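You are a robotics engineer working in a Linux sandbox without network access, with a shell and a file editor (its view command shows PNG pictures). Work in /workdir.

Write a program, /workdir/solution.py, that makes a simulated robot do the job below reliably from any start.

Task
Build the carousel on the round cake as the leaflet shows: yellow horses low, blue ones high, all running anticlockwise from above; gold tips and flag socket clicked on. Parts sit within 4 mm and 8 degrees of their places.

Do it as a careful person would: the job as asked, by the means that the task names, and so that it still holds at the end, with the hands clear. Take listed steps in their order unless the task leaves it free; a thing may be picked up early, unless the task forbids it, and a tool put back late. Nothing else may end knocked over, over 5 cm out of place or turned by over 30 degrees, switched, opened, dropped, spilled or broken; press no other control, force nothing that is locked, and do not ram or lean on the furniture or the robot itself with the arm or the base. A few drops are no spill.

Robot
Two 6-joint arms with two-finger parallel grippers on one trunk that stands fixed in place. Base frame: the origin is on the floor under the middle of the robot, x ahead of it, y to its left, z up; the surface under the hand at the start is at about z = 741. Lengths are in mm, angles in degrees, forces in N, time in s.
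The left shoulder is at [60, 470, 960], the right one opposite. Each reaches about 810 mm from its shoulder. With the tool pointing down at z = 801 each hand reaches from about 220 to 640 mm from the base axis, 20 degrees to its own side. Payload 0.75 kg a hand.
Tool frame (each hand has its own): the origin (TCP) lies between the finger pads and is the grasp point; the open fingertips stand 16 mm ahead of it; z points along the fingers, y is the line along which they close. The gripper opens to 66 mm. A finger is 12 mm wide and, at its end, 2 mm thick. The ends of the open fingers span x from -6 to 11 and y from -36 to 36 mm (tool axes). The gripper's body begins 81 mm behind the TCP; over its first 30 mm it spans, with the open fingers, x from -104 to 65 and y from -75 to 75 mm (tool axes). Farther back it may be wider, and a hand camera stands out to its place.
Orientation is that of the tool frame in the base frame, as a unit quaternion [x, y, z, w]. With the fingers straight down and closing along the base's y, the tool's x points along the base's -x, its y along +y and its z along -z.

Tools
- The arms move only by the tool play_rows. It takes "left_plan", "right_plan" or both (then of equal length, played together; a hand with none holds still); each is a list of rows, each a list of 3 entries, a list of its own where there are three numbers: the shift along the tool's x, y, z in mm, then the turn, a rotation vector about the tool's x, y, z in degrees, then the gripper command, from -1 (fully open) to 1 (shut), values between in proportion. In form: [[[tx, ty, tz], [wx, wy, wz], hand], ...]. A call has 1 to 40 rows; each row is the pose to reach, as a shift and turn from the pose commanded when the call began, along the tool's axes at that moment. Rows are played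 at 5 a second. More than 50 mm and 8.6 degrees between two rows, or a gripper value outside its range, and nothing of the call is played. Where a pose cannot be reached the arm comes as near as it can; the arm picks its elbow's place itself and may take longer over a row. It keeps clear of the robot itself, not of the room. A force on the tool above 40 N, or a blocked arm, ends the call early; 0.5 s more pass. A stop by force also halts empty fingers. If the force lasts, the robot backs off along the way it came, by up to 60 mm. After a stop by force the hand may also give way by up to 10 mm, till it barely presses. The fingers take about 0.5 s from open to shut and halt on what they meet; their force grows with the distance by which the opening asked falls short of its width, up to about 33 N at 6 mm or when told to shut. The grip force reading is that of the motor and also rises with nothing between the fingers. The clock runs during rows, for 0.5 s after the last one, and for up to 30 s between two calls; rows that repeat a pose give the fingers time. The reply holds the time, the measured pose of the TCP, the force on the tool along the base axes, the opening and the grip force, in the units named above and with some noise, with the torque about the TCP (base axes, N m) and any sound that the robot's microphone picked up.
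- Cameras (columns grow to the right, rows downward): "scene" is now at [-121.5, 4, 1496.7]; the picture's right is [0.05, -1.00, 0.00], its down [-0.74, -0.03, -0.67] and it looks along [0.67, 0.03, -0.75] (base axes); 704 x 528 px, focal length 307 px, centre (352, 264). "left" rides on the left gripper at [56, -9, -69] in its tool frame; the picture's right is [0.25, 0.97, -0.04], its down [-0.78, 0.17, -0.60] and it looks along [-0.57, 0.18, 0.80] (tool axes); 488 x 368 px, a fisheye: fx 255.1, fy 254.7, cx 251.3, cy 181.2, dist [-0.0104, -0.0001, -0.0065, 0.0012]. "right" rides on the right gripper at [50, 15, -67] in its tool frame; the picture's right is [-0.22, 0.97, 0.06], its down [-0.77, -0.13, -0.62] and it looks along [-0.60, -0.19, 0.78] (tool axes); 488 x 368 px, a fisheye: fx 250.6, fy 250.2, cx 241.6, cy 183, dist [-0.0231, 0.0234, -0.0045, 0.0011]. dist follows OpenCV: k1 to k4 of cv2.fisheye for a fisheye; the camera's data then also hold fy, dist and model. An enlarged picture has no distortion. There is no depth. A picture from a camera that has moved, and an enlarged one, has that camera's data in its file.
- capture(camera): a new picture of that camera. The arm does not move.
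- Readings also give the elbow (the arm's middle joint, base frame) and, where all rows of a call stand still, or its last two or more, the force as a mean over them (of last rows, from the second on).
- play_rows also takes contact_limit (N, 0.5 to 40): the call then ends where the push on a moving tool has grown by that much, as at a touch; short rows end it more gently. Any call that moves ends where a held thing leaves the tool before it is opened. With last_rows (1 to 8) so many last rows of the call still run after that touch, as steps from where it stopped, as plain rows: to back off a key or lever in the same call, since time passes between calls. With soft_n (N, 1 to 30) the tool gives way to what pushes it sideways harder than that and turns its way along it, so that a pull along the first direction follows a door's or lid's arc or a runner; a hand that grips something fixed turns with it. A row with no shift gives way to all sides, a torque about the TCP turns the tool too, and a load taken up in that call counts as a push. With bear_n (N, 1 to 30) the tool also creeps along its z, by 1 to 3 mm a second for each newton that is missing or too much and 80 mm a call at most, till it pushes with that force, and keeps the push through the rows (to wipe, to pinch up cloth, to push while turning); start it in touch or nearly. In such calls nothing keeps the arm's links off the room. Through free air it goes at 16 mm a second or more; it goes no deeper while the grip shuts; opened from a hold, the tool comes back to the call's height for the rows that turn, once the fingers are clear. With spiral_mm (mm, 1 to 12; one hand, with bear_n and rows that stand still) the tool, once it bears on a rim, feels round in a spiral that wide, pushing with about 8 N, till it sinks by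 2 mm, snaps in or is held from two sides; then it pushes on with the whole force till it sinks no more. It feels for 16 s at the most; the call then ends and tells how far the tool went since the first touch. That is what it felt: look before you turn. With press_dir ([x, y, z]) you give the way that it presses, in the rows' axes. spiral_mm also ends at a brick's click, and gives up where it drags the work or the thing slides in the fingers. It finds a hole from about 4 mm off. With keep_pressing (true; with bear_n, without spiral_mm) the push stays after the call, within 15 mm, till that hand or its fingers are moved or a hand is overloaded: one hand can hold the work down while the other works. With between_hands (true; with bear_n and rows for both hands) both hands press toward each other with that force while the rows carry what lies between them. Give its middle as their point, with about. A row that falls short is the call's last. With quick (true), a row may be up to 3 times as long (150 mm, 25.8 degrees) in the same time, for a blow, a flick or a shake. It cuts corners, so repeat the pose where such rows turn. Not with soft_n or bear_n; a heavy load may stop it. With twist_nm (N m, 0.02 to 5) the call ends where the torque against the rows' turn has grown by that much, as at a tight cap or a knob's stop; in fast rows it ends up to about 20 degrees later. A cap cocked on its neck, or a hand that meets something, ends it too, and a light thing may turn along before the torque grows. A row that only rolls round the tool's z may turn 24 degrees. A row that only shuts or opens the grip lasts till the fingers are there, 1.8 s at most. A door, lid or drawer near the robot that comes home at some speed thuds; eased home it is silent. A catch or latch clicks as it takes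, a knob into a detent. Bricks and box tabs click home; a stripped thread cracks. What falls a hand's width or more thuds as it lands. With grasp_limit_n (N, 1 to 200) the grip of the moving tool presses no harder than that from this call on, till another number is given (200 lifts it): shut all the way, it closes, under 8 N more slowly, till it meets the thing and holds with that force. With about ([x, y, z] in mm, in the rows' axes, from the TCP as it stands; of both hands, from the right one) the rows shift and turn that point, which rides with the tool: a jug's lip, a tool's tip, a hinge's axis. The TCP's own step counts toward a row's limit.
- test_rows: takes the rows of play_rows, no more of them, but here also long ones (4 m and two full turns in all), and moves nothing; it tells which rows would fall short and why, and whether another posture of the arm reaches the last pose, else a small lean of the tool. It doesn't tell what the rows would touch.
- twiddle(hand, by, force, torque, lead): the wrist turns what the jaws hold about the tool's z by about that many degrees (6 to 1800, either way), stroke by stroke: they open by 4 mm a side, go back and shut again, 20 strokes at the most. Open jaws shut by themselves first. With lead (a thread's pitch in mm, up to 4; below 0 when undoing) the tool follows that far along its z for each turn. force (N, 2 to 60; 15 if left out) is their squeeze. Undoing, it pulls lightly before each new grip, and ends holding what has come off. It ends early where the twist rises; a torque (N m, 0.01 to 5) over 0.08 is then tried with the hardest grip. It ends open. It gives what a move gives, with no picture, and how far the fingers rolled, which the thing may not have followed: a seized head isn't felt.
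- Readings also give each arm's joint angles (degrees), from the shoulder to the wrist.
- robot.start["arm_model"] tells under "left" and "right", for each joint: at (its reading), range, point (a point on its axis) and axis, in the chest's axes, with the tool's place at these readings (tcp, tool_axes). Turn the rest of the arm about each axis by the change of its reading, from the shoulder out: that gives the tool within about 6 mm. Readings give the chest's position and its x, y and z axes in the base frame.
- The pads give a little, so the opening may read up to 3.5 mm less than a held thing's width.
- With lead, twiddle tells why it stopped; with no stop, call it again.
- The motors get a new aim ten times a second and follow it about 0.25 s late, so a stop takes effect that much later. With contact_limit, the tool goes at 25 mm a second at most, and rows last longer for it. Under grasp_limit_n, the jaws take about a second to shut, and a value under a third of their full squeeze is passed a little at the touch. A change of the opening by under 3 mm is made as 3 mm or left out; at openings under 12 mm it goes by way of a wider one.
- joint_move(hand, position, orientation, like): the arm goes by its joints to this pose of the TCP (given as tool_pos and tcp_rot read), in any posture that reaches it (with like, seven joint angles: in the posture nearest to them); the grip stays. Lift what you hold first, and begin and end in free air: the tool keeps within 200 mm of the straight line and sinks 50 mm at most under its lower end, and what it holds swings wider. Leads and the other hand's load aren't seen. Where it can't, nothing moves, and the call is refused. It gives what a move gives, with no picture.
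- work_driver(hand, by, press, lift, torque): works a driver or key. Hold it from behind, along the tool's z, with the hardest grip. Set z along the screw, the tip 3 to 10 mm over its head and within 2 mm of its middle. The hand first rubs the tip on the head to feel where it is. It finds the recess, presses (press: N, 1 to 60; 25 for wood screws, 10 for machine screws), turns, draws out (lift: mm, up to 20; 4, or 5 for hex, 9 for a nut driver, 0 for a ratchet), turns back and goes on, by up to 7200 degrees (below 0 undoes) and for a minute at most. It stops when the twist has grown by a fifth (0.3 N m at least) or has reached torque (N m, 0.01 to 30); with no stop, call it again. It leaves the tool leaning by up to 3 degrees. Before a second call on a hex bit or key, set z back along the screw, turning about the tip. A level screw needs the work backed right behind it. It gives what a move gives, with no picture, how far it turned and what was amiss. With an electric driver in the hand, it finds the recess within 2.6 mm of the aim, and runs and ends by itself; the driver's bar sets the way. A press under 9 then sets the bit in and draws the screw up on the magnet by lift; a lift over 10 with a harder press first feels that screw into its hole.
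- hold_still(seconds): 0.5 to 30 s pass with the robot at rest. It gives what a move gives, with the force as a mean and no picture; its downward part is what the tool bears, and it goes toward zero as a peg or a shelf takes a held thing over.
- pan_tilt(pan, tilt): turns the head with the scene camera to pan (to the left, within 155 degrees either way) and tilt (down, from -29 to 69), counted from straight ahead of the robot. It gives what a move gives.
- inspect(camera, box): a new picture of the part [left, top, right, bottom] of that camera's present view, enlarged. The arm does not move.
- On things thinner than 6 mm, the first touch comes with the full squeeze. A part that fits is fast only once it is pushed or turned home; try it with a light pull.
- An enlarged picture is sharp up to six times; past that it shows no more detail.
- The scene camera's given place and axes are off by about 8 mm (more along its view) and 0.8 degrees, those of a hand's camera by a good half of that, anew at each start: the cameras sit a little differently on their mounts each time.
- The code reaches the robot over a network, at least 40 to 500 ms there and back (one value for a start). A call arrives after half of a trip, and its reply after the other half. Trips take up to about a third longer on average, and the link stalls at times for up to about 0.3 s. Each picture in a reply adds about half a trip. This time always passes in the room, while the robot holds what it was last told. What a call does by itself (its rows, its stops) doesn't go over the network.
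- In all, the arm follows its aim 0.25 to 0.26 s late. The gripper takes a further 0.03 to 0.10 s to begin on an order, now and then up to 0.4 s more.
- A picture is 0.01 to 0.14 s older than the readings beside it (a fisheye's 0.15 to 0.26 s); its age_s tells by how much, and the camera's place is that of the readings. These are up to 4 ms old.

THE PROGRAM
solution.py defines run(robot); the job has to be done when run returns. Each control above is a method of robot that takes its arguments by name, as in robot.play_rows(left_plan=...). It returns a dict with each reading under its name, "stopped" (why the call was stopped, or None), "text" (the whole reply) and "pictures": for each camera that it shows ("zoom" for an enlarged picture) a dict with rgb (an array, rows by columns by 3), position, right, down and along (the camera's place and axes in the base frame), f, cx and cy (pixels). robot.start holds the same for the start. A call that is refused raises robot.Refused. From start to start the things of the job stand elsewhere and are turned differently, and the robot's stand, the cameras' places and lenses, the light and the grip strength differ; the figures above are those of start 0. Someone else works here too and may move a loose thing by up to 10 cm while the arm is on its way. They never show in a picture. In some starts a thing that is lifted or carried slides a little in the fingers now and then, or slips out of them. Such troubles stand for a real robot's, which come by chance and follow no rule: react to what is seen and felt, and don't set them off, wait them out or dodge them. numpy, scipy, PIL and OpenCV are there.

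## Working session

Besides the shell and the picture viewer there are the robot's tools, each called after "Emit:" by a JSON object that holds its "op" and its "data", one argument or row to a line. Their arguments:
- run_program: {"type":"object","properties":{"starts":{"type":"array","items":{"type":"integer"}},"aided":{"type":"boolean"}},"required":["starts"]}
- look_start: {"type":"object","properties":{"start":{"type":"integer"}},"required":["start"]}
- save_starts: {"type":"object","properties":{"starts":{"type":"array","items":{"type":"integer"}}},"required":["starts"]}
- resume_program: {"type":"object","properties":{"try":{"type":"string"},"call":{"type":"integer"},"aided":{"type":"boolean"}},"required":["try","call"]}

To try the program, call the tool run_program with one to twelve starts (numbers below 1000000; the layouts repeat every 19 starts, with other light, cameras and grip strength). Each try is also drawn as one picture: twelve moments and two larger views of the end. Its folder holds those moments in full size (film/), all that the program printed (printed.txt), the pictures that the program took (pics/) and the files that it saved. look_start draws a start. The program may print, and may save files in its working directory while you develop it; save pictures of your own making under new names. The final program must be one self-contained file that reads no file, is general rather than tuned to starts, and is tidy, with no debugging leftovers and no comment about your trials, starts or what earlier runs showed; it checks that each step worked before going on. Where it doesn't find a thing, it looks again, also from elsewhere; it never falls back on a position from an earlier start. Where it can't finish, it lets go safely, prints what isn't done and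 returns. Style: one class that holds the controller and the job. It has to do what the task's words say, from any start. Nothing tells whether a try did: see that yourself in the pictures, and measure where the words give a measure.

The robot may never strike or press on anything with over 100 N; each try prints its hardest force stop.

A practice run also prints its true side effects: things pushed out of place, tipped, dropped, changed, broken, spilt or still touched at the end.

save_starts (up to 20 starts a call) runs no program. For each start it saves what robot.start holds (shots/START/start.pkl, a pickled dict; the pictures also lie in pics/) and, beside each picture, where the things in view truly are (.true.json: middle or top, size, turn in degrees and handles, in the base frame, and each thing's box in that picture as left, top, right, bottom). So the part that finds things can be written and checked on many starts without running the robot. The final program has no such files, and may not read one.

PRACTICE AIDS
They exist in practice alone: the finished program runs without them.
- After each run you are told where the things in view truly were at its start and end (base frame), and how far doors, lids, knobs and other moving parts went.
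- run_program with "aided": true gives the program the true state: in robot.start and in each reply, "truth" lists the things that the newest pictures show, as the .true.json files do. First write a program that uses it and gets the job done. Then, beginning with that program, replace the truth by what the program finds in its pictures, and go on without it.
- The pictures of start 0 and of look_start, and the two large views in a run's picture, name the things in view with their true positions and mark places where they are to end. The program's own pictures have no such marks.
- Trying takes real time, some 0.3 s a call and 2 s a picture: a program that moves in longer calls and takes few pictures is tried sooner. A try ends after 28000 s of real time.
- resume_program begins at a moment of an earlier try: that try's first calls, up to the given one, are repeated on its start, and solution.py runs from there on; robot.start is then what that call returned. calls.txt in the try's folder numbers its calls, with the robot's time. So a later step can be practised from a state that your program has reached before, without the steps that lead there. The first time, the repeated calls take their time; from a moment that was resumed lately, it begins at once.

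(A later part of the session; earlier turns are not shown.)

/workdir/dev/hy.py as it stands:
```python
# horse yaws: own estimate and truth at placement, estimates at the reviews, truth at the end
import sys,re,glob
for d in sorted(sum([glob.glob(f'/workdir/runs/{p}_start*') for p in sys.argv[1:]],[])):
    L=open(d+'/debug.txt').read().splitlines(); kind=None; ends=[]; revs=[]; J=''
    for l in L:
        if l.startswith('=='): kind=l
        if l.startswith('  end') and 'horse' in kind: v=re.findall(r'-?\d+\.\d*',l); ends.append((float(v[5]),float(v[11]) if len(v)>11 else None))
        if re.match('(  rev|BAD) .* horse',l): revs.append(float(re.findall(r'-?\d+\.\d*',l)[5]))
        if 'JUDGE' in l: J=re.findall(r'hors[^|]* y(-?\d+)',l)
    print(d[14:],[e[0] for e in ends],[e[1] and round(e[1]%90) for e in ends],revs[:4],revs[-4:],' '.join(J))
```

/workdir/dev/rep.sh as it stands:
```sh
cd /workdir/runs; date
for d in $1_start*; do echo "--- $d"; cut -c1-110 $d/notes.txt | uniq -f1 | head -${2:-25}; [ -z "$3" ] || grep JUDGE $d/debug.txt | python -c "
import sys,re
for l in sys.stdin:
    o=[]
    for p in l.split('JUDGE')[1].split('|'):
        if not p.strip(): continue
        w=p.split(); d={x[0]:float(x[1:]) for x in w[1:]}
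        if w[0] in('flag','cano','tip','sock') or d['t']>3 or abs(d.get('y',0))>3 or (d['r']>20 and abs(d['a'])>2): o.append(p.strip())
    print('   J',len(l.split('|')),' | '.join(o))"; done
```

Emit:
{"op": "run_program", "data": {
  "starts": [62,124,104,44,43,63,64,65,66,67,68,69],
  "aided": true
}}

```text
start 62: the program ran to its end; ended at 2102 s after 1050 calls; force stops 0; side effects: none; picture: runs/040_start62/film.png
truly, at the start (base frame, mm): round mint cake middle [467.0, 72.0, 782.0], turned 118.0 degrees; striped column middle [505.0, -203.0, 840.0], turned 46.0 degrees; carousel pole middle [630.0, 463.0, 821.0], turned -97.0 degrees; short spacer middle [544.0, 412.0, 775.0], turned -175.0 degrees; sugar horse middle [419.0, 410.0, 790.0], turned 167.0 degrees; carousel pole middle [636.0, 405.0, 821.0], turned -86.0 degrees; tall spacer middle [575.0, 448.0, 784.0], turned 11.0 degrees; sugar horse middle [500.0, 398.0, 790.0], turned 99.0 degrees; carousel pole middle [640.0, 347.0, 821.0], turned -86.0 degrees; short spacer middle [568.0, 360.0, 775.0], turned 101.0 degrees; sugar horse middle [506.0, 292.0, 790.0], turned -9.0 degrees; carousel pole middle [645.0, 289.0, 821.0], turned -86.0 degrees; tall spacer middle [573.0, 272.0, 784.0], turned 101.0 degrees; sugar horse middle [408.0, 320.0, 790.0], turned -93.0 degrees; carousel canopy middle [612.0, -290.0, 789.0], turned 63.0 degrees; sugar flag middle [472.0, -369.0, 775.0], turned -96.0 degrees
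truly, at the end (base frame, mm): round mint cake middle [467.0, 72.0, 782.0], turned 118.0 degrees; striped column middle [467.0, 72.0, 873.0], turned 22.0 degrees; carousel pole middle [407.0, 90.0, 854.0], turned 126.0 degrees; short spacer middle [406.0, 90.0, 822.0], turned -111.0 degrees; sugar horse middle [406.0, 90.0, 852.0], turned -107.0 degrees; carousel pole middle [485.0, 133.0, 854.0], turned -118.0 degrees; tall spacer middle [449.0, 11.0, 832.0], turned 77.0 degrees; sugar horse middle [485.0, 132.0, 871.0], turned 163.0 degrees; carousel pole middle [528.0, 55.0, 854.0], turned 162.0 degrees; short spacer middle [528.0, 55.0, 822.0], turned 84.0 degrees; sugar horse middle [528.0, 54.0, 852.0], turned 74.0 degrees; carousel pole middle [449.0, 12.0, 854.0], turned -47.0 degrees; tall spacer middle [485.0, 133.0, 832.0], turned 103.0 degrees; sugar horse middle [449.0, 11.0, 871.0], turned -12.0 degrees; carousel canopy middle [467.0, 73.0, 930.0], turned 29.0 degrees; sugar flag middle [464.0, 72.0, 996.0], turned -151.0 degrees
8 notes

start 124: the program ran to its end; ended at 2016 s after 1078 calls; force stops 0; side effects: none; picture: runs/040_start124/film.png
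truly, at the start (base frame, mm): round mint cake middle [502.0, 51.0, 788.0], turned -4.0 degrees; striped column middle [449.0, -168.0, 847.0], turned 164.0 degrees; carousel pole middle [579.0, 501.0, 827.0], turned -61.0 degrees; short spacer middle [481.0, 435.0, 780.0], turned 53.0 degrees; sugar horse middle [357.0, 473.0, 796.0], turned -3.0 degrees; carousel pole middle [579.0, 443.0, 827.0], turned -105.0 degrees; tall spacer middle [514.0, 472.0, 790.0], turned 127.0 degrees; sugar horse middle [409.0, 459.0, 796.0], turned -90.0 degrees; carousel pole middle [577.0, 383.0, 827.0], turned -89.0 degrees; short spacer middle [513.0, 379.0, 780.0], turned -36.0 degrees; sugar horse middle [371.0, 357.0, 796.0], turned -127.0 degrees; carousel pole middle [576.0, 325.0, 827.0], turned -93.0 degrees; tall spacer middle [487.0, 349.0, 790.0], turned 136.0 degrees; sugar horse middle [426.0, 376.0, 796.0], turned 66.0 degrees; carousel canopy middle [571.0, -232.0, 795.0], turned 16.0 degrees; sugar flag middle [451.0, -338.0, 781.0], turned -89.0 degrees
truly, at the end (base frame, mm): round mint cake middle [502.0, 51.0, 788.0], turned -4.0 degrees; striped column middle [502.0, 51.0, 880.0], turned 125.0 degrees; carousel pole middle [460.0, 99.0, 861.0], turned -100.0 degrees; short spacer middle [454.0, 9.0, 828.0], turned 101.0 degrees; sugar horse middle [454.0, 9.0, 858.0], turned -50.0 degrees; carousel pole middle [552.0, 93.0, 861.0], turned 140.0 degrees; tall spacer middle [544.0, 2.0, 838.0], turned 160.0 degrees; sugar horse middle [460.0, 100.0, 878.0], turned -140.0 degrees; carousel pole middle [544.0, 2.0, 861.0], turned -106.0 degrees; short spacer middle [550.0, 93.0, 828.0], turned 97.0 degrees; sugar horse middle [551.0, 93.0, 858.0], turned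 132.0 degrees; carousel pole middle [455.0, 10.0, 861.0], turned -61.0 degrees; tall spacer middle [461.0, 99.0, 838.0], turned 17.0 degrees; sugar horse middle [544.0, 2.0, 878.0], turned 40.0 degrees; carousel canopy middle [503.0, 50.0, 937.0], turned 85.0 degrees; sugar flag middle [502.0, 47.0, 1003.0], turned -93.0 degrees
2 notes

start 104: the program ran to its end; ended at 1937 s after 999 calls; force stops 0; side effects: none; picture: runs/040_start104/film.png
truly, at the start (base frame, mm): round mint cake middle [445.0, 80.0, 770.0], turned -53.0 degrees; striped column middle [428.0, -179.0, 830.0], turned -79.0 degrees; carousel pole middle [433.0, 489.0, 810.0], turned -82.0 degrees; short spacer middle [383.0, 422.0, 763.0], turned 17.0 degrees; sugar horse middle [384.0, 279.0, 779.0], turned 71.0 degrees; carousel pole middle [461.0, 439.0, 811.0], turned -61.0 degrees; tall spacer middle [361.0, 451.0, 773.0], turned -5.0 degrees; sugar horse middle [299.0, 396.0, 779.0], turned 54.0 degrees; carousel pole middle [490.0, 387.0, 811.0], turned -61.0 degrees; short spacer middle [404.0, 340.0, 763.0], turned 103.0 degrees; sugar horse middle [311.0, 256.0, 779.0], turned 67.0 degrees; carousel pole middle [519.0, 333.0, 810.0], turned -80.0 degrees; tall spacer middle [459.0, 289.0, 773.0], turned -160.0 degrees; sugar horse middle [238.0, 343.0, 779.0], turned -67.0 degrees; carousel canopy middle [548.0, -257.0, 778.0], turned 170.0 degrees; sugar flag middle [457.0, -348.0, 764.0], turned -80.0 degrees
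truly, at the end (base frame, mm): round mint cake middle [445.0, 80.0, 770.0], turned -53.0 degrees; striped column middle [445.0, 80.0, 863.0], turned -17.0 degrees; carousel pole middle [436.0, 17.0, 844.0], turned -31.0 degrees; short spacer middle [508.0, 70.0, 812.0], turned 160.0 degrees; sugar horse middle [381.0, 89.0, 841.0], turned -98.0 degrees; carousel pole middle [508.0, 70.0, 844.0], turned 179.0 degrees; tall spacer middle [453.0, 143.0, 821.0], turned -157.0 degrees; sugar horse middle [436.0, 17.0, 861.0], turned -8.0 degrees; carousel pole middle [454.0, 143.0, 844.0], turned 161.0 degrees; short spacer middle [381.0, 88.0, 812.0], turned -113.0 degrees; sugar horse middle [508.0, 71.0, 841.0], turned 83.0 degrees; carousel pole middle [382.0, 89.0, 844.0], turned 138.0 degrees; tall spacer middle [435.0, 16.0, 821.0], turned -61.0 degrees; sugar horse middle [454.0, 143.0, 861.0], turned 171.0 degrees; carousel canopy middle [446.0, 79.0, 921.0], turned -144.0 degrees; sugar flag middle [448.0, 83.0, 988.0], turned 40.0 degrees
2 notes

start 44: the program ran to its end; ended at 2411 s after 1213 calls; force stops 0; side effects: none; picture: runs/040_start44/film.png
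truly, at the start (base frame, mm): round mint cake middle [506.0, -32.0, 772.0], turned -109.0 degrees; striped column middle [460.0, -233.0, 831.0], turned 167.0 degrees; short spacer middle [399.0, -224.0, 764.0], turned 27.0 degrees; sugar horse middle [456.0, 281.0, 780.0], turned 37.0 degrees; carousel pole middle [613.0, 363.0, 812.0], turned -108.0 degrees; tall spacer middle [537.0, 431.0, 774.0], turned -175.0 degrees; sugar horse middle [370.0, 381.0, 780.0], turned -110.0 degrees; carousel pole middle [618.0, 305.0, 812.0], turned -85.0 degrees; short spacer middle [430.0, -402.0, 764.0], turned -85.0 degrees; sugar horse middle [379.0, 277.0, 780.0], turned -76.0 degrees; carousel pole middle [624.0, 246.0, 812.0], turned -106.0 degrees; tall spacer middle [538.0, 249.0, 774.0], turned -39.0 degrees; sugar horse middle [452.0, 398.0, 780.0], turned 166.0 degrees; carousel canopy middle [566.0, -323.0, 779.0], turned 39.0 degrees; sugar flag middle [472.0, -403.0, 765.0], turned -86.0 degrees; pole tip middle [540.0, 373.0, 766.0], turned -61.0 degrees
truly, at the end (base frame, mm): round mint cake middle [506.0, -32.0, 772.0], turned -109.0 degrees; striped column middle [506.0, -32.0, 864.0], turned -142.0 degrees; short spacer middle [564.0, -3.0, 813.0], turned -46.0 degrees; sugar horse middle [449.0, -60.0, 842.0], turned -64.0 degrees; carousel pole middle [448.0, -60.0, 845.0], turned -165.0 degrees; tall spacer middle [478.0, 26.0, 822.0], turned 40.0 degrees; sugar horse middle [536.0, -89.0, 862.0], turned 26.0 degrees; carousel pole middle [477.0, 26.0, 845.0], turned -170.0 degrees; short spacer middle [449.0, -60.0, 813.0], turned -159.0 degrees; sugar horse middle [565.0, -3.0, 842.0], turned 117.0 degrees; carousel pole middle [536.0, -89.0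, 845.0], turned 172.0 degrees; tall spacer middle [535.0, -89.0, 822.0], turned 51.0 degrees; sugar horse middle [478.0, 26.0, 862.0], turned -154.0 degrees; carousel canopy middle [506.0, -32.0, 922.0], turned 72.0 degrees; sugar flag middle [507.0, -28.0, 988.0], turned 73.0 degrees; pole tip middle [477.0, 27.0, 918.0], turned -166.0 degrees
5 notes

start 43: the program ran to its end; ended at 1898 s after 1025 calls; force stops 0; side effects: none; picture: runs/040_start43/film.png
truly, at the start (base frame, mm): round mint cake middle [467.0, 72.0, 782.0], turned 118.0 degrees; striped column middle [505.0, -203.0, 840.0], turned 46.0 degrees; carousel pole middle [630.0, 463.0, 821.0], turned -97.0 degrees; short spacer middle [544.0, 412.0, 775.0], turned -175.0 degrees; sugar horse middle [419.0, 410.0, 790.0], turned 167.0 degrees; carousel pole middle [636.0, 406.0, 821.0], turned -86.0 degrees; tall spacer middle [575.0, 448.0, 784.0], turned 11.0 degrees; sugar horse middle [500.0, 398.0, 790.0], turned 99.0 degrees; carousel pole middle [640.0, 348.0, 821.0], turned -86.0 degrees; short spacer middle [568.0, 360.0, 775.0], turned 101.0 degrees; sugar horse middle [505.0, 292.0, 790.0], turned -9.0 degrees; carousel pole middle [645.0, 290.0, 821.0], turned -86.0 degrees; tall spacer middle [573.0, 273.0, 784.0], turned 101.0 degrees; sugar horse middle [408.0, 320.0, 790.0], turned -93.0 degrees; carousel canopy middle [612.0, -290.0, 789.0], turned 63.0 degrees; sugar flag middle [472.0, -369.0, 775.0], turned -96.0 degrees
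truly, at the end (base frame, mm): round mint cake middle [467.0, 72.0, 782.0], turned 118.0 degrees; striped column middle [467.0, 72.0, 873.0], turned 17.0 degrees; carousel pole middle [485.0, 133.0, 854.0], turned -141.0 degrees; short spacer middle [405.0, 90.0, 822.0], turned -107.0 degrees; sugar horse middle [405.0, 90.0, 852.0], turned -106.0 degrees; carousel pole middle [449.0, 12.0, 854.0], turned -143.0 degrees; tall spacer middle [449.0, 11.0, 832.0], turned 72.0 degrees; sugar horse middle [484.0, 133.0, 871.0], turned 164.0 degrees; carousel pole middle [527.0, 53.0, 854.0], turned 152.0 degrees; short spacer middle [527.0, 54.0, 822.0], turned 96.0 degrees; sugar horse middle [526.0, 54.0, 852.0], turned 73.0 degrees; carousel pole middle [405.0, 90.0, 854.0], turned -131.0 degrees; tall spacer middle [484.0, 133.0, 832.0], turned 104.0 degrees; sugar horse middle [448.0, 11.0, 871.0], turned -18.0 degrees; carousel canopy middle [467.0, 72.0, 930.0], turned 28.0 degrees; sugar flag middle [464.0, 71.0, 996.0], turned -152.0 degrees
2 notes

start 63: the program ran to its end; ended at 2040 s after 1183 calls; force stops 0; side effects: none; picture: runs/040_start63/film.png
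truly, at the start (base frame, mm): round mint cake middle [506.0, -32.0, 772.0], turned -109.0 degrees; striped column middle [460.0, -233.0, 831.0], turned 167.0 degrees; carousel pole middle [608.0, 423.0, 812.0], turned -85.0 degrees; short spacer middle [399.0, -224.0, 764.0], turned 27.0 degrees; sugar horse middle [456.0, 281.0, 780.0], turned 37.0 degrees; carousel pole middle [613.0, 363.0, 812.0], turned -108.0 degrees; tall spacer middle [537.0, 431.0, 774.0], turned -175.0 degrees; sugar horse middle [370.0, 381.0, 780.0], turned -110.0 degrees; carousel pole middle [618.0, 305.0, 812.0], turned -85.0 degrees; short spacer middle [430.0, -402.0, 764.0], turned -85.0 degrees; sugar horse middle [379.0, 277.0, 780.0], turned -76.0 degrees; carousel pole middle [624.0, 246.0, 812.0], turned -106.0 degrees; tall spacer middle [538.0, 249.0, 774.0], turned -39.0 degrees; sugar horse middle [452.0, 398.0, 780.0], turned 166.0 degrees; carousel canopy middle [566.0, -323.0, 779.0], turned 39.0 degrees; sugar flag middle [472.0, -403.0, 765.0], turned -86.0 degrees
truly, at the end (base frame, mm): round mint cake middle [575.0, -22.0, 772.0], turned -108.0 degrees; striped column middle [575.0, -22.0, 864.0], turned -132.0 degrees; carousel pole middle [518.0, -51.0, 845.0], turned -172.0 degrees; short spacer middle [631.0, 8.0, 813.0], turned 87.0 degrees; sugar horse middle [518.0, -51.0, 842.0], turned -65.0 degrees; carousel pole middle [546.0, 35.0, 845.0], turned 173.0 degrees; tall spacer middle [545.0, 36.0, 822.0], turned 82.0 degrees; sugar horse middle [604.0, -79.0, 862.0], turned 29.0 degrees; carousel pole middle [632.0, 7.0, 845.0], turned -148.0 degrees; short spacer middle [518.0, -51.0, 813.0], turned -149.0 degrees; sugar horse middle [631.0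, 7.0, 842.0], turned 110.0 degrees; carousel pole middle [604.0, -79.0, 845.0], turned -160.0 degrees; tall spacer middle [604.0, -79.0, 822.0], turned -43.0 degrees; sugar horse middle [546.0, 35.0, 862.0], turned -158.0 degrees; carousel canopy middle [576.0, -21.0, 922.0], turned 72.0 degrees; sugar flag middle [577.0, -19.0, 988.0], turned 73.0 degrees
11 notes

start 64: the program ran to its end; ended at 1814 s after 1017 calls; force stops 0; side effects: none; picture: runs/040_start64/film.png
truly, at the start (base frame, mm): round mint cake middle [454.0, 42.0, 770.0], turned -171.0 degrees; striped column middle [425.0, -234.0, 828.0], turned -93.0 degrees; carousel pole middle [503.0, 447.0, 809.0], turned -95.0 degrees; short spacer middle [440.0, 388.0, 763.0], turned 151.0 degrees; sugar horse middle [303.0, 434.0, 779.0], turned -43.0 degrees; carousel pole middle [497.0, 390.0, 809.0], turned -95.0 degrees; tall spacer middle [422.0, 427.0, 773.0], turned 57.0 degrees; sugar horse middle [363.0, 422.0, 779.0], turned -94.0 degrees; carousel pole middle [492.0, 332.0, 809.0], turned -95.0 degrees; short spacer middle [416.0, 359.0, 763.0], turned 7.0 degrees; sugar horse middle [329.0, 326.0, 779.0], turned 111.0 degrees; carousel pole middle [486.0, 275.0, 809.0], turned -95.0 degrees; tall spacer middle [386.0, 282.0, 773.0], turned -177.0 degrees; sugar horse middle [278.0, 299.0, 779.0], turned -14.0 degrees; carousel canopy middle [549.0, -311.0, 777.0], turned -148.0 degrees; sugar flag middle [419.0, -401.0, 764.0], turned -92.0 degrees
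truly, at the end (base frame, mm): round mint cake middle [454.0, 42.0, 770.0], turned -171.0 degrees; striped column middle [455.0, 42.0, 861.0], turned -116.0 degrees; carousel pole middle [491.0, 93.0, 842.0], turned 135.0 degrees; short spacer middle [404.0, 78.0, 810.0], turned -75.0 degrees; sugar horse middle [403.0, 79.0, 839.0], turned -126.0 degrees; carousel pole middle [505.0, 6.0, 842.0], turned 156.0 degrees; tall spacer middle [491.0, 92.0, 820.0], turned 51.0 degrees; sugar horse middle [417.0, -9.0, 859.0], turned -40.0 degrees; carousel pole middle [417.0, -10.0, 842.0], turned -47.0 degrees; short spacer middle [505.0, 5.0, 810.0], turned 81.0 degrees; sugar horse middle [505.0, 5.0, 839.0], turned 54.0 degrees; carousel pole middle [403.0, 79.0, 842.0], turned -137.0 degrees; tall spacer middle [417.0, -9.0, 820.0], turned -44.0 degrees; sugar horse middle [491.0, 92.0, 859.0], turned 141.0 degrees; carousel canopy middle [455.0, 42.0, 917.0], turned -170.0 degrees; sugar flag middle [458.0, 43.0, 982.0], turned 10.0 degrees
4 notes

start 65: the program ran to its end; ended at 1943 s after 1153 calls; force stops 0; side effects: none; picture: runs/040_start65/film.png
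truly, at the start (base frame, mm): round mint cake middle [510.0, -9.0, 769.0], turned 178.0 degrees; striped column middle [361.0, -254.0, 825.0], turned 87.0 degrees; carousel pole middle [671.0, 396.0, 807.0], turned -99.0 degrees; short spacer middle [569.0, 346.0, 762.0], turned 170.0 degrees; sugar horse middle [466.0, 395.0, 777.0], turned -94.0 degrees; carousel pole middle [663.0, 337.0, 807.0], turned -72.0 degrees; tall spacer middle [580.0, 402.0, 771.0], turned 155.0 degrees; sugar horse middle [509.0, 391.0, 777.0], turned 79.0 degrees; carousel pole middle [654.0, 282.0, 807.0], turned -65.0 degrees; short spacer middle [594.0, 288.0, 762.0], turned -141.0 degrees; sugar horse middle [491.0, 269.0, 777.0], turned 119.0 degrees; carousel pole middle [639.0, 228.0, 807.0], turned -90.0 degrees; tall spacer middle [566.0, 263.0, 771.0], turned -178.0 degrees; sugar horse middle [437.0, 288.0, 777.0], turned -84.0 degrees; carousel canopy middle [471.0, -336.0, 776.0], turned -79.0 degrees; sugar flag middle [345.0, -417.0, 762.0], turned -83.0 degrees
truly, at the end (base frame, mm): round mint cake middle [510.0, -9.0, 769.0], turned 178.0 degrees; striped column middle [511.0, -9.0, 857.0], turned 166.0 degrees; carousel pole middle [556.0, 33.0, 839.0], turned -112.0 degrees; short spacer middle [556.0, 34.0, 808.0], turned 82.0 degrees; sugar horse middle [464.0, -49.0, 836.0], turned -51.0 degrees; carousel pole middle [551.0, -53.0, 839.0], turned -149.0 degrees; tall spacer middle [551.0, -54.0, 817.0], turned 60.0 degrees; sugar horse middle [550.0, -54.0, 855.0], turned 43.0 degrees; carousel pole middle [469.0, 37.0, 839.0], turned -148.0 degrees; short spacer middle [465.0, -49.0, 808.0], turned -122.0 degrees; sugar horse middle [556.0, 33.0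, 836.0], turned 131.0 degrees; carousel pole middle [464.0, -50.0, 839.0], turned -171.0 degrees; tall spacer middle [469.0, 37.0, 817.0], turned 165.0 degrees; sugar horse middle [469.0, 37.0, 855.0], turned -134.0 degrees; carousel canopy middle [510.0, -8.0, 912.0], turned -93.0 degrees; sugar flag middle [510.0, -5.0, 976.0], turned 88.0 degrees
3 notes

start 66: the program ran to its end; ended at 1569 s after 945 calls; force stops 0; side effects: none; picture: runs/040_start66/film.png
truly, at the start (base frame, mm): round mint cake middle [445.0, 80.0, 770.0], turned -53.0 degrees; striped column middle [428.0, -178.0, 830.0], turned -79.0 degrees; carousel pole middle [433.0, 489.0, 810.0], turned -82.0 degrees; short spacer middle [383.0, 422.0, 763.0], turned 17.0 degrees; sugar horse middle [384.0, 279.0, 779.0], turned 71.0 degrees; carousel pole middle [461.0, 439.0, 811.0], turned -61.0 degrees; tall spacer middle [360.0, 451.0, 773.0], turned -5.0 degrees; sugar horse middle [299.0, 396.0, 779.0], turned 54.0 degrees; carousel pole middle [490.0, 387.0, 811.0], turned -61.0 degrees; short spacer middle [404.0, 340.0, 763.0], turned 103.0 degrees; sugar horse middle [311.0, 256.0, 779.0], turned 67.0 degrees; carousel pole middle [518.0, 333.0, 810.0], turned -80.0 degrees; tall spacer middle [459.0, 289.0, 773.0], turned -160.0 degrees; sugar horse middle [238.0, 344.0, 779.0], turned -67.0 degrees; carousel canopy middle [548.0, -257.0, 778.0], turned 170.0 degrees; sugar flag middle [457.0, -348.0, 764.0], turned -80.0 degrees
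truly, at the end (base frame, mm): round mint cake middle [445.0, 80.0, 770.0], turned -53.0 degrees; striped column middle [445.0, 80.0, 863.0], turned -18.0 degrees; carousel pole middle [437.0, 16.0, 844.0], turned -20.0 degrees; short spacer middle [509.0, 70.0, 812.0], turned 161.0 degrees; sugar horse middle [381.0, 88.0, 841.0], turned -100.0 degrees; carousel pole middle [455.0, 143.0, 844.0], turned -79.0 degrees; tall spacer middle [454.0, 143.0, 821.0], turned -153.0 degrees; sugar horse middle [437.0, 16.0, 861.0], turned -7.0 degrees; carousel pole middle [509.0, 70.0, 844.0], turned 170.0 degrees; short spacer middle [381.0, 88.0, 812.0], turned -114.0 degrees; sugar horse middle [509.0, 70.0, 841.0], turned 83.0 degrees; carousel pole middle [381.0, 88.0, 844.0], turned 138.0 degrees; tall spacer middle [437.0, 16.0, 821.0], turned -67.0 degrees; sugar horse middle [454.0, 143.0, 861.0], turned 173.0 degrees; carousel canopy middle [446.0, 80.0, 921.0], turned -143.0 degrees; sugar flag middle [442.0, 78.0, 988.0], turned -143.0 degrees
2 notes

start 67: the program ran to its end; ended at 1904 s after 1097 calls; force stops 0; side effects: none; picture: runs/040_start67/film.png
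truly, at the start (base frame, mm): round mint cake middle [502.0, 51.0, 788.0], turned -4.0 degrees; striped column middle [449.0, -168.0, 847.0], turned 164.0 degrees; carousel pole middle [579.0, 501.0, 827.0], turned -61.0 degrees; short spacer middle [481.0, 435.0, 780.0], turned 53.0 degrees; sugar horse middle [357.0, 473.0, 796.0], turned -3.0 degrees; carousel pole middle [579.0, 443.0, 827.0], turned -105.0 degrees; tall spacer middle [514.0, 472.0, 790.0], turned 127.0 degrees; sugar horse middle [409.0, 459.0, 796.0], turned -90.0 degrees; carousel pole middle [577.0, 383.0, 827.0], turned -89.0 degrees; short spacer middle [513.0, 379.0, 780.0], turned -36.0 degrees; sugar horse middle [371.0, 357.0, 796.0], turned -127.0 degrees; carousel pole middle [576.0, 325.0, 827.0], turned -93.0 degrees; tall spacer middle [487.0, 349.0, 790.0], turned 136.0 degrees; sugar horse middle [426.0, 376.0, 796.0], turned 66.0 degrees; carousel canopy middle [571.0, -232.0, 795.0], turned 16.0 degrees; sugar flag middle [451.0, -338.0, 781.0], turned -89.0 degrees
truly, at the end (base frame, mm): round mint cake middle [502.0, 51.0, 788.0], turned -4.0 degrees; striped column middle [502.0, 51.0, 880.0], turned 120.0 degrees; short spacer middle [550.0, 92.0, 828.0], turned -76.0 degrees; sugar horse middle [454.0, 9.0, 858.0], turned -48.0 degrees; carousel pole middle [454.0, 10.0, 861.0], turned -173.0 degrees; tall spacer middle [460.0, 99.0, 838.0], turned -23.0 degrees; sugar horse middle [544.0, 3.0, 878.0], turned 41.0 degrees; carousel pole middle [544.0, 2.0, 861.0], turned -129.0 degrees; short spacer middle [454.0, 9.0, 828.0], turned 156.0 degrees; sugar horse middle [550.0, 92.0, 858.0], turned 130.0 degrees; carousel pole middle [551.0, 92.0, 861.0], turned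 -105.0 degrees; tall spacer middle [544.0, 3.0, 838.0], turned -154.0 degrees; sugar horse middle [461.0, 99.0, 878.0], turned -143.0 degrees; carousel canopy middle [502.0, 52.0, 937.0], turned 85.0 degrees; sugar flag middle [502.0, 48.0, 1004.0], turned -92.0 degrees; pole tip middle [551.0, 91.0, 934.0], turned 109.0 degrees
5 notes

start 68: the program ran to its end; ended at 2318 s after 1088 calls; force stops 0; side effects: none; picture: runs/040_start68/film.png
truly, at the start (base frame, mm): round mint cake middle [428.0, -76.0, 783.0], turned -12.0 degrees; striped column middle [337.0, -275.0, 840.0], turned 91.0 degrees; carousel pole middle [545.0, 342.0, 822.0], turned -89.0 degrees; short spacer middle [271.0, -299.0, 776.0], turned 101.0 degrees; sugar horse middle [387.0, 329.0, 792.0], turned -82.0 degrees; carousel pole middle [547.0, 281.0, 822.0], turned -89.0 degrees; tall spacer middle [472.0, 322.0, 786.0], turned 54.0 degrees; sugar horse middle [315.0, 187.0, 792.0], turned -102.0 degrees; carousel pole middle [548.0, 224.0, 822.0], turned -89.0 degrees; short spacer middle [451.0, 271.0, 776.0], turned -65.0 degrees; sugar horse middle [345.0, 314.0, 792.0], turned -68.0 degrees; carousel pole middle [543.0, 172.0, 822.0], turned -98.0 degrees; tall spacer middle [481.0, 155.0, 786.0], turned -155.0 degrees; sugar horse middle [397.0, 220.0, 792.0], turned -166.0 degrees; carousel canopy middle [453.0, -341.0, 790.0], turned -1.0 degrees; sugar flag middle [358.0, -438.0, 777.0], turned -82.0 degrees
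truly, at the end (base frame, mm): round mint cake middle [428.0, -76.0, 783.0], turned -12.0 degrees; striped column middle [428.0, -76.0, 872.0], turned 135.0 degrees; carousel pole middle [377.0, -110.0, 854.0], turned -70.0 degrees; short spacer middle [376.0, -110.0, 823.0], turned -17.0 degrees; sugar horse middle [376.0, -109.0, 851.0], turned -59.0 degrees; carousel pole middle [395.0, -24.0, 854.0], turned -114.0 degrees; tall spacer middle [396.0, -24.0, 832.0], turned 36.0 degrees; sugar horse middle [396.0, -24.0, 870.0], turned -144.0 degrees; carousel pole middle [461.0, -128.0, 854.0], turned -158.0 degrees; short spacer middle [480.0, -43.0, 823.0], turned 170.0 degrees; sugar horse middle [480.0, -43.0, 851.0], turned 124.0 degrees; carousel pole middle [480.0, -43.0, 854.0], turned -93.0 degrees; tall spacer middle [462.0, -128.0, 832.0], turned 148.0 degrees; sugar horse middle [462.0, -128.0, 870.0], turned 28.0 degrees; carousel canopy middle [428.0, -76.0, 928.0], turned 78.0 degrees; sugar flag middle [429.0, -73.0, 992.0], turned 77.0 degrees
2 notes

start 69: the program ran to its end; ended at 1689 s after 1001 calls; force stops 0; side effects: none; picture: runs/040_start69/film.png
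truly, at the start (base frame, mm): round mint cake middle [427.0, 48.0, 774.0], turned 159.0 degrees; striped column middle [448.0, -208.0, 833.0], turned 169.0 degrees; carousel pole middle [515.0, 481.0, 814.0], turned -83.0 degrees; short spacer middle [467.0, 415.0, 766.0], turned -162.0 degrees; sugar horse middle [393.0, 305.0, 782.0], turned 177.0 degrees; carousel pole middle [521.0, 420.0, 814.0], turned -104.0 degrees; tall spacer middle [442.0, 457.0, 776.0], turned 17.0 degrees; sugar horse middle [313.0, 293.0, 782.0], turned -20.0 degrees; carousel pole middle [529.0, 363.0, 814.0], turned -83.0 degrees; short spacer middle [450.0, 330.0, 766.0], turned 28.0 degrees; sugar horse middle [369.0, 411.0, 782.0], turned -50.0 degrees; carousel pole middle [536.0, 304.0, 814.0], turned -83.0 degrees; tall spacer middle [460.0, 275.0, 776.0], turned 1.0 degrees; sugar horse middle [312.0, 415.0, 782.0], turned 98.0 degrees; carousel canopy middle [563.0, -273.0, 781.0], turned 124.0 degrees; sugar flag middle [436.0, -380.0, 767.0], turned -81.0 degrees
truly, at the end (base frame, mm): round mint cake middle [427.0, 48.0, 774.0], turned 159.0 degrees; striped column middle [427.0, 48.0, 867.0], turned -81.0 degrees; carousel pole middle [368.0, 22.0, 847.0], turned -33.0 degrees; short spacer middle [368.0, 22.0, 815.0], turned -29.0 degrees; sugar horse middle [368.0, 23.0, 845.0], turned -66.0 degrees; carousel pole middle [401.0, 106.0, 847.0], turned 115.0 degrees; tall spacer middle [454.0, -10.0, 825.0], turned -57.0 degrees; sugar horse middle [453.0, -11.0, 865.0], turned 24.0 degrees; carousel pole middle [454.0, -11.0, 847.0], turned -107.0 degrees; short spacer middle [486.0, 74.0, 815.0], turned 24.0 degrees; sugar horse middle [486.0, 74.0, 845.0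], turned 114.0 degrees; carousel pole middle [486.0, 74.0, 847.0], turned -84.0 degrees; tall spacer middle [401.0, 107.0, 825.0], turned -4.0 degrees; sugar horse middle [402.0, 107.0, 865.0], turned -154.0 degrees; carousel canopy middle [428.0, 48.0, 925.0], turned 70.0 degrees; sugar flag middle [429.0, 51.0, 991.0], turned 70.0 degrees
4 notes
```

```bash
cd /workdir/dev; sh rep.sh 040 25 1; python hy.py 040
```

```text
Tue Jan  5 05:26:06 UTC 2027
--- 040_start104
998 The carousel is built.
999 DONE 20 1935.8
   J 15 cano r1 a-37 z151 t0 y-1 | flag r4 a-37 z218 t5 y3
--- 040_start124
1077 The carousel is built.
1078 DONE 20 2014.7
   J 15 cano r1 a4 z149 t0 y-1 | flag r4 a-41 z215 t5 y1
--- 040_start43
1024 The carousel is built.
1025 DONE 20 1896.8
   J 15 cano r0 a17 z148 t0 y0 | flag r3 a35 z214 t4 y0
--- 040_start44
890 corrected canopy
1159 BAD blue horse [  0.7  -0.1   0.5  -0.7  -0.5 -11.7] [0.9 0.8 0. ]
1209 turned blue horse [ 1.4 -0.2  1.1  0.2 -0.1 -0.9] [[1.  0.6]] ([536.0, -89.0, 862.0], 0, 26.0, [839.0, 88
1212 The carousel is built.
1213 DONE 20 2410.6
   J 15 cano r0 a-26 z150 t0 y1 | flag r4 a-40 z216 t5 y2
--- 040_start62
572 yellow horse: the yellow horse stuck on its way down
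595 lose yellow horse [377. -64. 745.] survey
595 spot yellow horse [357. -60. 769.] up 0.2 like 0.70 q 0.83 merit 1.11
599 lose yellow horse [357. -60. 769.] look_at_part
599 spot yellow horse [377. -68. 769.] up 0.2 like 0.79 q 0.92 merit 1.25
599 yellow horse: the yellow horse is not where it was seen
1049 The carousel is built.
1050 DONE 20 2100.8
   J 15 hors r64 a1 z89 t0 y5 | cano r1 a17 z148 t0 y1 | flag r3 a17 z214 t5 y1
--- 040_start63
133 column: the column could not be made out over its place
139 cake 0 [0. 0. 0. 0. 0. 0.]
141 cake 14 [69.3  9.2  0.   0.   0.   0.5]
462 SOUND 462 heard: thud
1078 socket: the socket could not be made out over its place
1179 BAD yellow horse [-1.   0.3  0.6  0.5  0.5 -6.8] [0.9 1.  0. ]
1180 yellow horse: no hand can turn the yellow horse
1182 Not done: a yellow horse sits badly.
1183 DONE 20 2037.3
   J 15 hors r63 a0 z70 t0 y-7 | pole r64 a-0 z73 t180 | hors r64 a-0 z90 t0 y-5 | cano r1 a18 z150 t0 y0 | flag r4 a29 z216 t4 y1
--- 040_start64
991 BAD blue horse [-0.6 -0.9  1.6 -1.2 -1.1 -6.1] [0.9 0.8 0. ]
1013 turned blue horse [-0.3 -0.4  0.6 -0.1  0.1 -2.4] [[0.95 0.  ]] ([491.0, 92.0, 859.0], 0, 141.0, [836.0, 
1016 The carousel is built.
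1017 DONE 20 1814.0
   J 15 hors r63 a0 z89 t0 y-4 | cano r1 a36 z147 t0 y1 | flag r4 a-40 z212 t5 y1
--- 040_start65
860 corrected canopy
1152 The carousel is built.
1153 DONE 20 1942.9
   J 15 hors r61 a-2 z67 t0 y-4 | cano r1 a-43 z143 t0 y-1 | flag r4 a-43 z207 t5 y0
--- 040_start66
944 The carousel is built.
945 DONE 20 1568.3
   J 15 cano r1 a8 z151 t0 y0 | flag r4 a42 z218 t5 y0
--- 040_start67
404 lose short spacer [479. 437. 775.] look_at_part
404 spot short spacer [551. 411. 775.] up 1.0 like 0.57 q 0.71 merit 0.97
404 short spacer: the short spacer is not where it was seen
1096 The carousel is built.
1097 DONE 20 1903.0
   J 15 hors r63 a-0 z90 t0 y-4 | cano r1 a-41 z149 t0 y-1 | flag r3 a-41 z216 t2 y2
--- 040_start68
1087 The carousel is built.
1088 DONE 20 2317.0
   J 15 hors r62 a0 z87 t0 y-5 | cano r0 a-33 z145 t0 y0 | flag r3 a39 z209 t0 y-1
--- 040_start69
973 BAD tip [ 0.6 -0.8  5.   2.2 -1.4 -0. ] [1.  0.9 0.9]
996 corrected tip
1000 The carousel is built.
1001 DONE 20 1688.9
   J 15 cano r1 a-24 z151 t0 y1 | flag r4 a32 z217 t5 y1
040_start104 [0.1, 0.2, 0.0, -0.3] [82, 82, 82, 82] [0.2, 0.1, -0.3, -0.2] [-1.1, -0.4, -0.1, -0.9] 0 0 1 -1
040_start124 [0.7, 0.3, -0.6, -0.7] [42, 41, 40, 40] [1.2, 0.6, -0.2, -0.6] [1.6, -0.6, -0.7, -0.8] -1 -1 1 -1
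040_start43 [-0.4, -0.1, 1.8, 0.2] [74, 73, 74, 74] [0.7, -0.1, 0.4, 0.3] [-2.0, 1.0, -1.2, 0.9] 1 1 0 -1
040_start44 [-0.8, -0.7, 0.1, 0.2] [27, 26, 27, 27] [0.8, -0.9, -0.1, 0.2] [0.3, -1.0, -11.7, -0.7] 0 0 1 0
040_start62 [-3.2, -0.6, 0.0, 0.1] [73, 73, 73, 74] [-0.0, -0.1, -0.1, 0.2] [0.4, -0.2, 4.9, -0.1] 0 0 1 5
040_start63 [-0.9, -0.1, 0.6, -0.2] [27, 27, 28, 27] [0.6, -0.3, 0.5, -0.1] [-6.8, -2.2, 1.6, -4.5] -2 2 -7 -5
040_start64 [-0.2, -0.6, 0.1, 0.6] [54, 53, 54, 55] [0.2, -0.7, -0.1, 0.3] [0.2, -0.1, -3.1, -6.1] 0 -4 0 -3
040_start65 [0.0, 0.1, 0.3, 1.0] [43, 43, 43, 44] [0.0, 0.1, 0.4, 0.7] [-1.7, -3.8, -0.1, 3.0] -4 0 -2 3
040_start66 [0.5, -0.1, -0.0, -0.4] [82, 82, 82, 82] [0.3, -0.1, -0.3, -0.2] [-0.0, -1.9, 0.2, 0.8] -2 1 1 1
040_start67 [-0.8, -0.3, -0.1, -0.8] [41, 41, 41, 40] [0.1, 0.2, 0.1, -0.9] [-0.0, 1.0, -2.4, -3.6] 1 0 -1 -4
040_start68 [0.1, 0.5, 0.3, -1.1] [33, 32, 33, 31] [0.0, -0.5, 0.0, -1.2] [0.9, -1.3, -4.9, 3.8] -2 3 1 -5
040_start69 [-0.1, 0.1, -1.5, 1.0] [24, 24, 24, 25] [0.2, -0.1, 0.2, 0.5] [0.1, 0.7, 0.9, 1.4] 0 0 0 2
```

```bash
cd /workdir/runs/040_start62; awk '$2>=520 && $2<=640 || /^==/ && $2>=520 && $2<=640' debug.txt | cut -c1-200; grep -n "stuck" -B3 -A14 debug.txt | cut -c1-200 | tail -16; cd ../040_start63; grep -n "SOUND 462" -B12 -A5 debug.txt | cut -c1-200; grep -n "socket could not" -B14 -A14 debug.txt | cut -c1-200
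```

```text
  j 521 [-0.5  0.9  4.7] [ 0.4 -0.7] [1.  0.9 1.  1. ] [-0.   0.2 -1.1  0.5 -0.2  0.2] g1.0
  j 525 [-0.7  0.2  3.2] [ 0.5 -0.5] [0.9 0.9 1.  1. ] [-0.   0.2 -1.3  0.6 -0.2  0.2] g1.2
  j 528 [ 0.  -0.6 -7. ] [ 0.1 -0.3] [1.  0.9 1.  1. ] [-0.   0.2 -1.1  0.5 -0.2  0.2] g1.2
  end 536 [ 0.3 -0.4 -0.6 -0.9 -1.2 -3.2] [0.9 0.7] ([526.0, 53.0, 852.0], 0, 73.0, [829.0, 874.0])
== 543 yellow horse left cost 4.4 tilt 0 at [410. 411. 770.] cpu 0.4
  p 546 [409.9 411.5 770. ] [-0.2 -0.2 -0.2  0.1 -0.1 -0. ] [0.98]
  p 550 [410.  411.4 770. ] [-0.2 -0.2  0.1  0.1  0.  -0. ] [0.98]
 took 554 12.3 [-1.5 -0.1 -0.3  0.  -0.2 -0.1] [0.94]
  j 559 [-2.9 -1.4 22.4] [-0.6  0.4] [0.9 0.9 0.7 1. ] [-1.6 -0.1 -0.2  0.1 -0.2 -0. ] g3.5
  j 563 [5.9 1.1 2.6] [-0.7  0.3] [0.9 0.9 0.6 0.9] [-1.6 -0.  -0.1  0.1 -0.1 -0.1] g2.7
  j 568 [-0.4  0.1  4.4] [-0.6  0.2] [0.9 0.9 0.6 0.8] [-1.6 -0.1 -0.2  0.1 -0.2 -0. ] g3.5
  j 571 [ 0.3 -0.2 -3.9] [-1.8 -1.8] [0.9 0.9 0.  0.8] [-1.2 -0.1 -0.7  0.4 -2.6 -0.1] g3.5
 took 574 12.3 [ 0.   0.6 -1.2 -4.   8.9 -1.5] [0.65]
 took 582 12.3 [-1.   0.4 -4.5 -3.1 17.8 -1.3] [0.66]
 took 584 12.3 [-0.8  0.4 -5.1 -2.4 17.4 -0.8] [0.64]
  down 589 [362. -60. 819.]
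== 595 yellow horse right cost 6.5 tilt 50 at [357. -60. 769.] cpu 8.2
== 605 yellow horse left cost 6.4 tilt 60 at [376. -67. 769.] cpu 0.4
  p 608 [377.3 -68.  768.7] [-0.3  0.3  0.2  0.1  0.   0. ] [0.95]
  p 612 [377.3 -68.1 768.7] [-0.4  0.3  0.3  0.1 -0.1  0. ] [0.95]
 took 616 11.7 [ 1.3 -0.3 -2.1 -0.4  0.1 -0.1] [0.99]
  j 621 [ 1.4 -5.6 16.6] [-0.1  0.4] [1.  0.9 1.  1. ] [ 1.2 -0.2 -1.8 -0.3 -0.1  0.1] g2.6
  j 624 [ 0.1 -0.3  4.8] [-0.   0.3] [1.  0.8 1.  1. ] [ 1.2 -0.3 -2.  -0.2  0.1  0. ] g2.6
  j 627 [-0.1 -0.3 -6.3] [-0.   0.6] [1.  0.8 1.  1. ] [ 1.2 -0.3 -1.9 -0.1  0.  -0. ] g3.0
  end 635 [-0.4 -0.   1.7  0.1  0.4 -0.6] [0.5 0.9] ([407.0, 90.0, 852.0], 0, -107.0, [829.0, 874.0])
124-  j 571 [ 0.3 -0.2 -3.9] [-1.8 -1.8] [0.9 0.9 0.  0.8] [-1.2 -0.1 -0.7  0.4 -2.6 -0.1] g3.5
125:yellow horse: the yellow horse stuck on its way down
126- took 574 12.3 [ 0.   0.6 -1.2 -4.   8.9 -1.5] [0.65]
127- took 582 12.3 [-1.   0.4 -4.5 -3.1 17.8 -1.3] [0.66]
128- took 584 12.3 [-0.8  0.4 -5.1 -2.4 17.4 -0.8] [0.64]
129-  down 589 [362. -60. 819.]
130-  vb 1.03 1.1
131-lose yellow horse [377. -64. 745.] survey
132-spot yellow horse [357. -60. 769.] up 0.2 like 0.70 q 0.83 merit 1.11
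133-  cand yellow horse [344. -56. 769.] up 0.4 like 0.71 q 0.81 merit 1.11
134-  cand yellow horse [376. -67. 769.] up 0.4 like 0.68 q 0.81 merit 1.08
135-  cand yellow horse [365. -61. 745.] up 1.0 like 0.62 q 0.71 merit 1.02
136-== 595 yellow horse right cost 6.5 tilt 50 at [357. -60. 769.] cpu 8.2
137-lose yellow horse [357. -60. 769.] look_at_part
138-spot yellow horse [377. -68. 769.] up 0.2 like 0.79 q 0.92 merit 1.25
139-  cand yellow horse [353. -61. 745.] up 1.0 like 0.51 q 0.58 merit 0.85
82-  j 419 [-0.1  0.5  3.9] [-0.4 -0.1] [1. 1. 1. 1.] [-1.  -0.1  0.9 -0.4 -0.7  1.1] g0.4
83-  j 422 [ 0.4  0.3 -5.4] [-0.7 -0.1] [1. 1. 1. 1.] [-0.9  0.   0.8 -0.2 -1.   0.9] g0.7
84-  end 431 [ 0.1  0.   0.3 -0.8  0.8 -0. ] [0. 1.] ([605.0, -79.0, 822.0], 0, -44.0, [806.0, 839.0])
85-CHECKPOINT tall spacer 431 724.7
86-  vb 1.05 1.01
87-== 438 short spacer right cost 2.3 tilt 66 at [ 402. -228.  758.] cpu 7.3
88-  p 441 [ 401.9 -228.   758.3] [ 0.1  0.1  0.  -0.  -0.1 -0. ] [0.93]
89-  p 445 [ 402.4 -228.8  758.2] [-0.1  0.4  0.5  0.  -0.1 -0. ] [0.77]
90- took 449 15.8 [-0.6  0.1  0.2  0.1 -0.2  0.2] [0.9]
91-  j 453 [-0.1  0.7 14.7] [ 0.1 -0.1] [0.9 0.9 1.  1. ] [-0.8  0.   0.5  0.1 -0.  -0.1] g0.4
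92-  j 457 [ 0.2 -0.   4.4] [-1.   0.1] [0.9 1.  1.  1. ] [-0.9  0.1  0.3  0.6 -1.2 -0.5] g0.8
93-  j 460 [ 0.6  0.4 -4.3] [-1.2  0.3] [0.9 0.9 1.  1. ] [-1.1  0.1  0.6  0.2 -1.1 -0.7] g0.7
94:  SOUND 462 heard: thud
95-  end 475 [ 0.   0.2  0.7  0.7 -0.2  0. ] [1.  1.  0.8] ([633.0, 7.0, 813.0], 0, 94.0, [806.0, 819.0])
96-CHECKPOINT short spacer 475 816.9
97-  vb 1.05 1.01
98-== 482 short spacer right cost 1.6 tilt 44 at [ 432. -406.  758.] cpu 0.8
99-  p 485 [ 431.8 -406.4  758.3] [ 0.   0.1 -0.1  0.  -0.1 -0. ] [0.98]
247-  j 1023 [ 0.1 -0.1 -1.2] [-0.3 -0.5] [0.9 0.9 1.  1. ] [-1.4  0.1 -0.8 -0.1 -0.8  0.8] g1.2
248-  SOUND 1027 heard: snap
249-  press 1028 True 2,0,1@33.4 1,-1,6@31.4 -4,2,6@27.5 -2,2,8@23.1 -5,3,0@24.7
250-  end 1032 [-0.6  0.3  4.3  0.6  1.7 -0. ] [0.8 1. ] []
251-CHECKPOINT tip 1032 1803.0
252-  vb 1.05 1.01
253-== 1039 socket right cost 1.5 tilt 44 at [ 464. -300.  758.] cpu 0.6
254-  p 1042 [ 463.5 -300.3  758.2] [ 0.1  0.1 -0.1  0.  -0.   0. ] [0.97]
255-  p 1046 [ 463.8 -299.9  758.2] [-0.1 -0.1  0.2  0.1 -0.2  0. ] [0.99]
256- took 1051 16.4 [ 0.5 -0.3  0.4 -0.9  0.3  0.7] [0.88]
257-  j 1056 [-0.4 -0.2 15.3] [-0.1  0.2] [0.8 0.9 0.9 0.5] [ 0.4 -0.1  0.7 -0.6  0.4  0.4] g0.5
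258-  j 1059 [1.3 1.  3.8] [-0.2 -0.1] [0.8 1.  1.  0. ] [ 0.4 -0.2  0.6 -0.7  0.6  0.4] g1.0
259-  j 1065 [-0.8 -1.2  5.2] [-0.1 -0. ] [0.8 0.9 0.9 0.7] [ 0.4 -0.1  0.6 -0.5  0.8  0.4] g0.8
260-  j 1072 [5.3 2.1 4.6] [-0.   0.3] [0.8 1.  0.7 0.4] [ 0.4 -0.1  0.6 -0.5  0.9  0.3] g5.4
261:socket: the socket could not be made out over its place
262- took 1079 16.4 [ 0.4 -0.1  0.6 -0.5  0.9  0.2] [0.85]
263- took 1086 16.4 [ 0.4 -0.2  0.5 -0.5  0.8  0.3] [0.74]
264-  j 1090 [-6.9  0.4 13. ] [-0.6 -0.7] [0.8 1.  1.  1. ] [ 0.4 -0.2  0.7 -0.6 -0.1  0.3] g0.2
265-  j 1094 [-0.7 -0.2  4.4] [-0.6 -1.4] [0.8 1.  1.  0.9] [ 0.5 -0.3  0.6 -0.9 -0.1  0.4] g0.1
266-  j 1097 [-0.6 -0.3  4. ] [-0.7 -1.5] [0.8 1.  0.9 0.9] [ 0.4 -0.3  0.6 -1.  -0.1  0.3] g0.5
267-  j 1100 [-0.7 -0.7 -6.9] [-0.5 -1.4] [0.8 0.9 0.  0. ] [ 0.4 -0.3  0.6 -1.2  0.1  0.2] g0.5
268-  SOUND 1108 heard: snap
269-  press 1109 True 5,3,5@82.3 1,2,5@80.6 -7,-4,6@78.3 2,2,11@78.1 2,3,14@77.2 -5,-4,14@76.7 8,9,21@76.6 1,0,23@79.9 -8,-5,-3@81.3
270-  end 1113 [ 0.2 -0.1  1.5 -0.1 -0.1 -0. ] [1.  0.8] []
271-CHECKPOINT socket 1113 1922.2
272-  vb 1.05 1.01
273-== 1120 flag right cost 1.8 tilt 55 at [ 473. -403.  739.] cpu 0.2
274-  p 1123 [ 473.4 -403.5  738.7] [-0.4  0.1  0.7  0.   0.  -0. ] [1.]
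275-  p 1127 [ 473.1 -404.   738.6] [-0.2  0.3  1.   0.   0.  -0. ] [1.]
```

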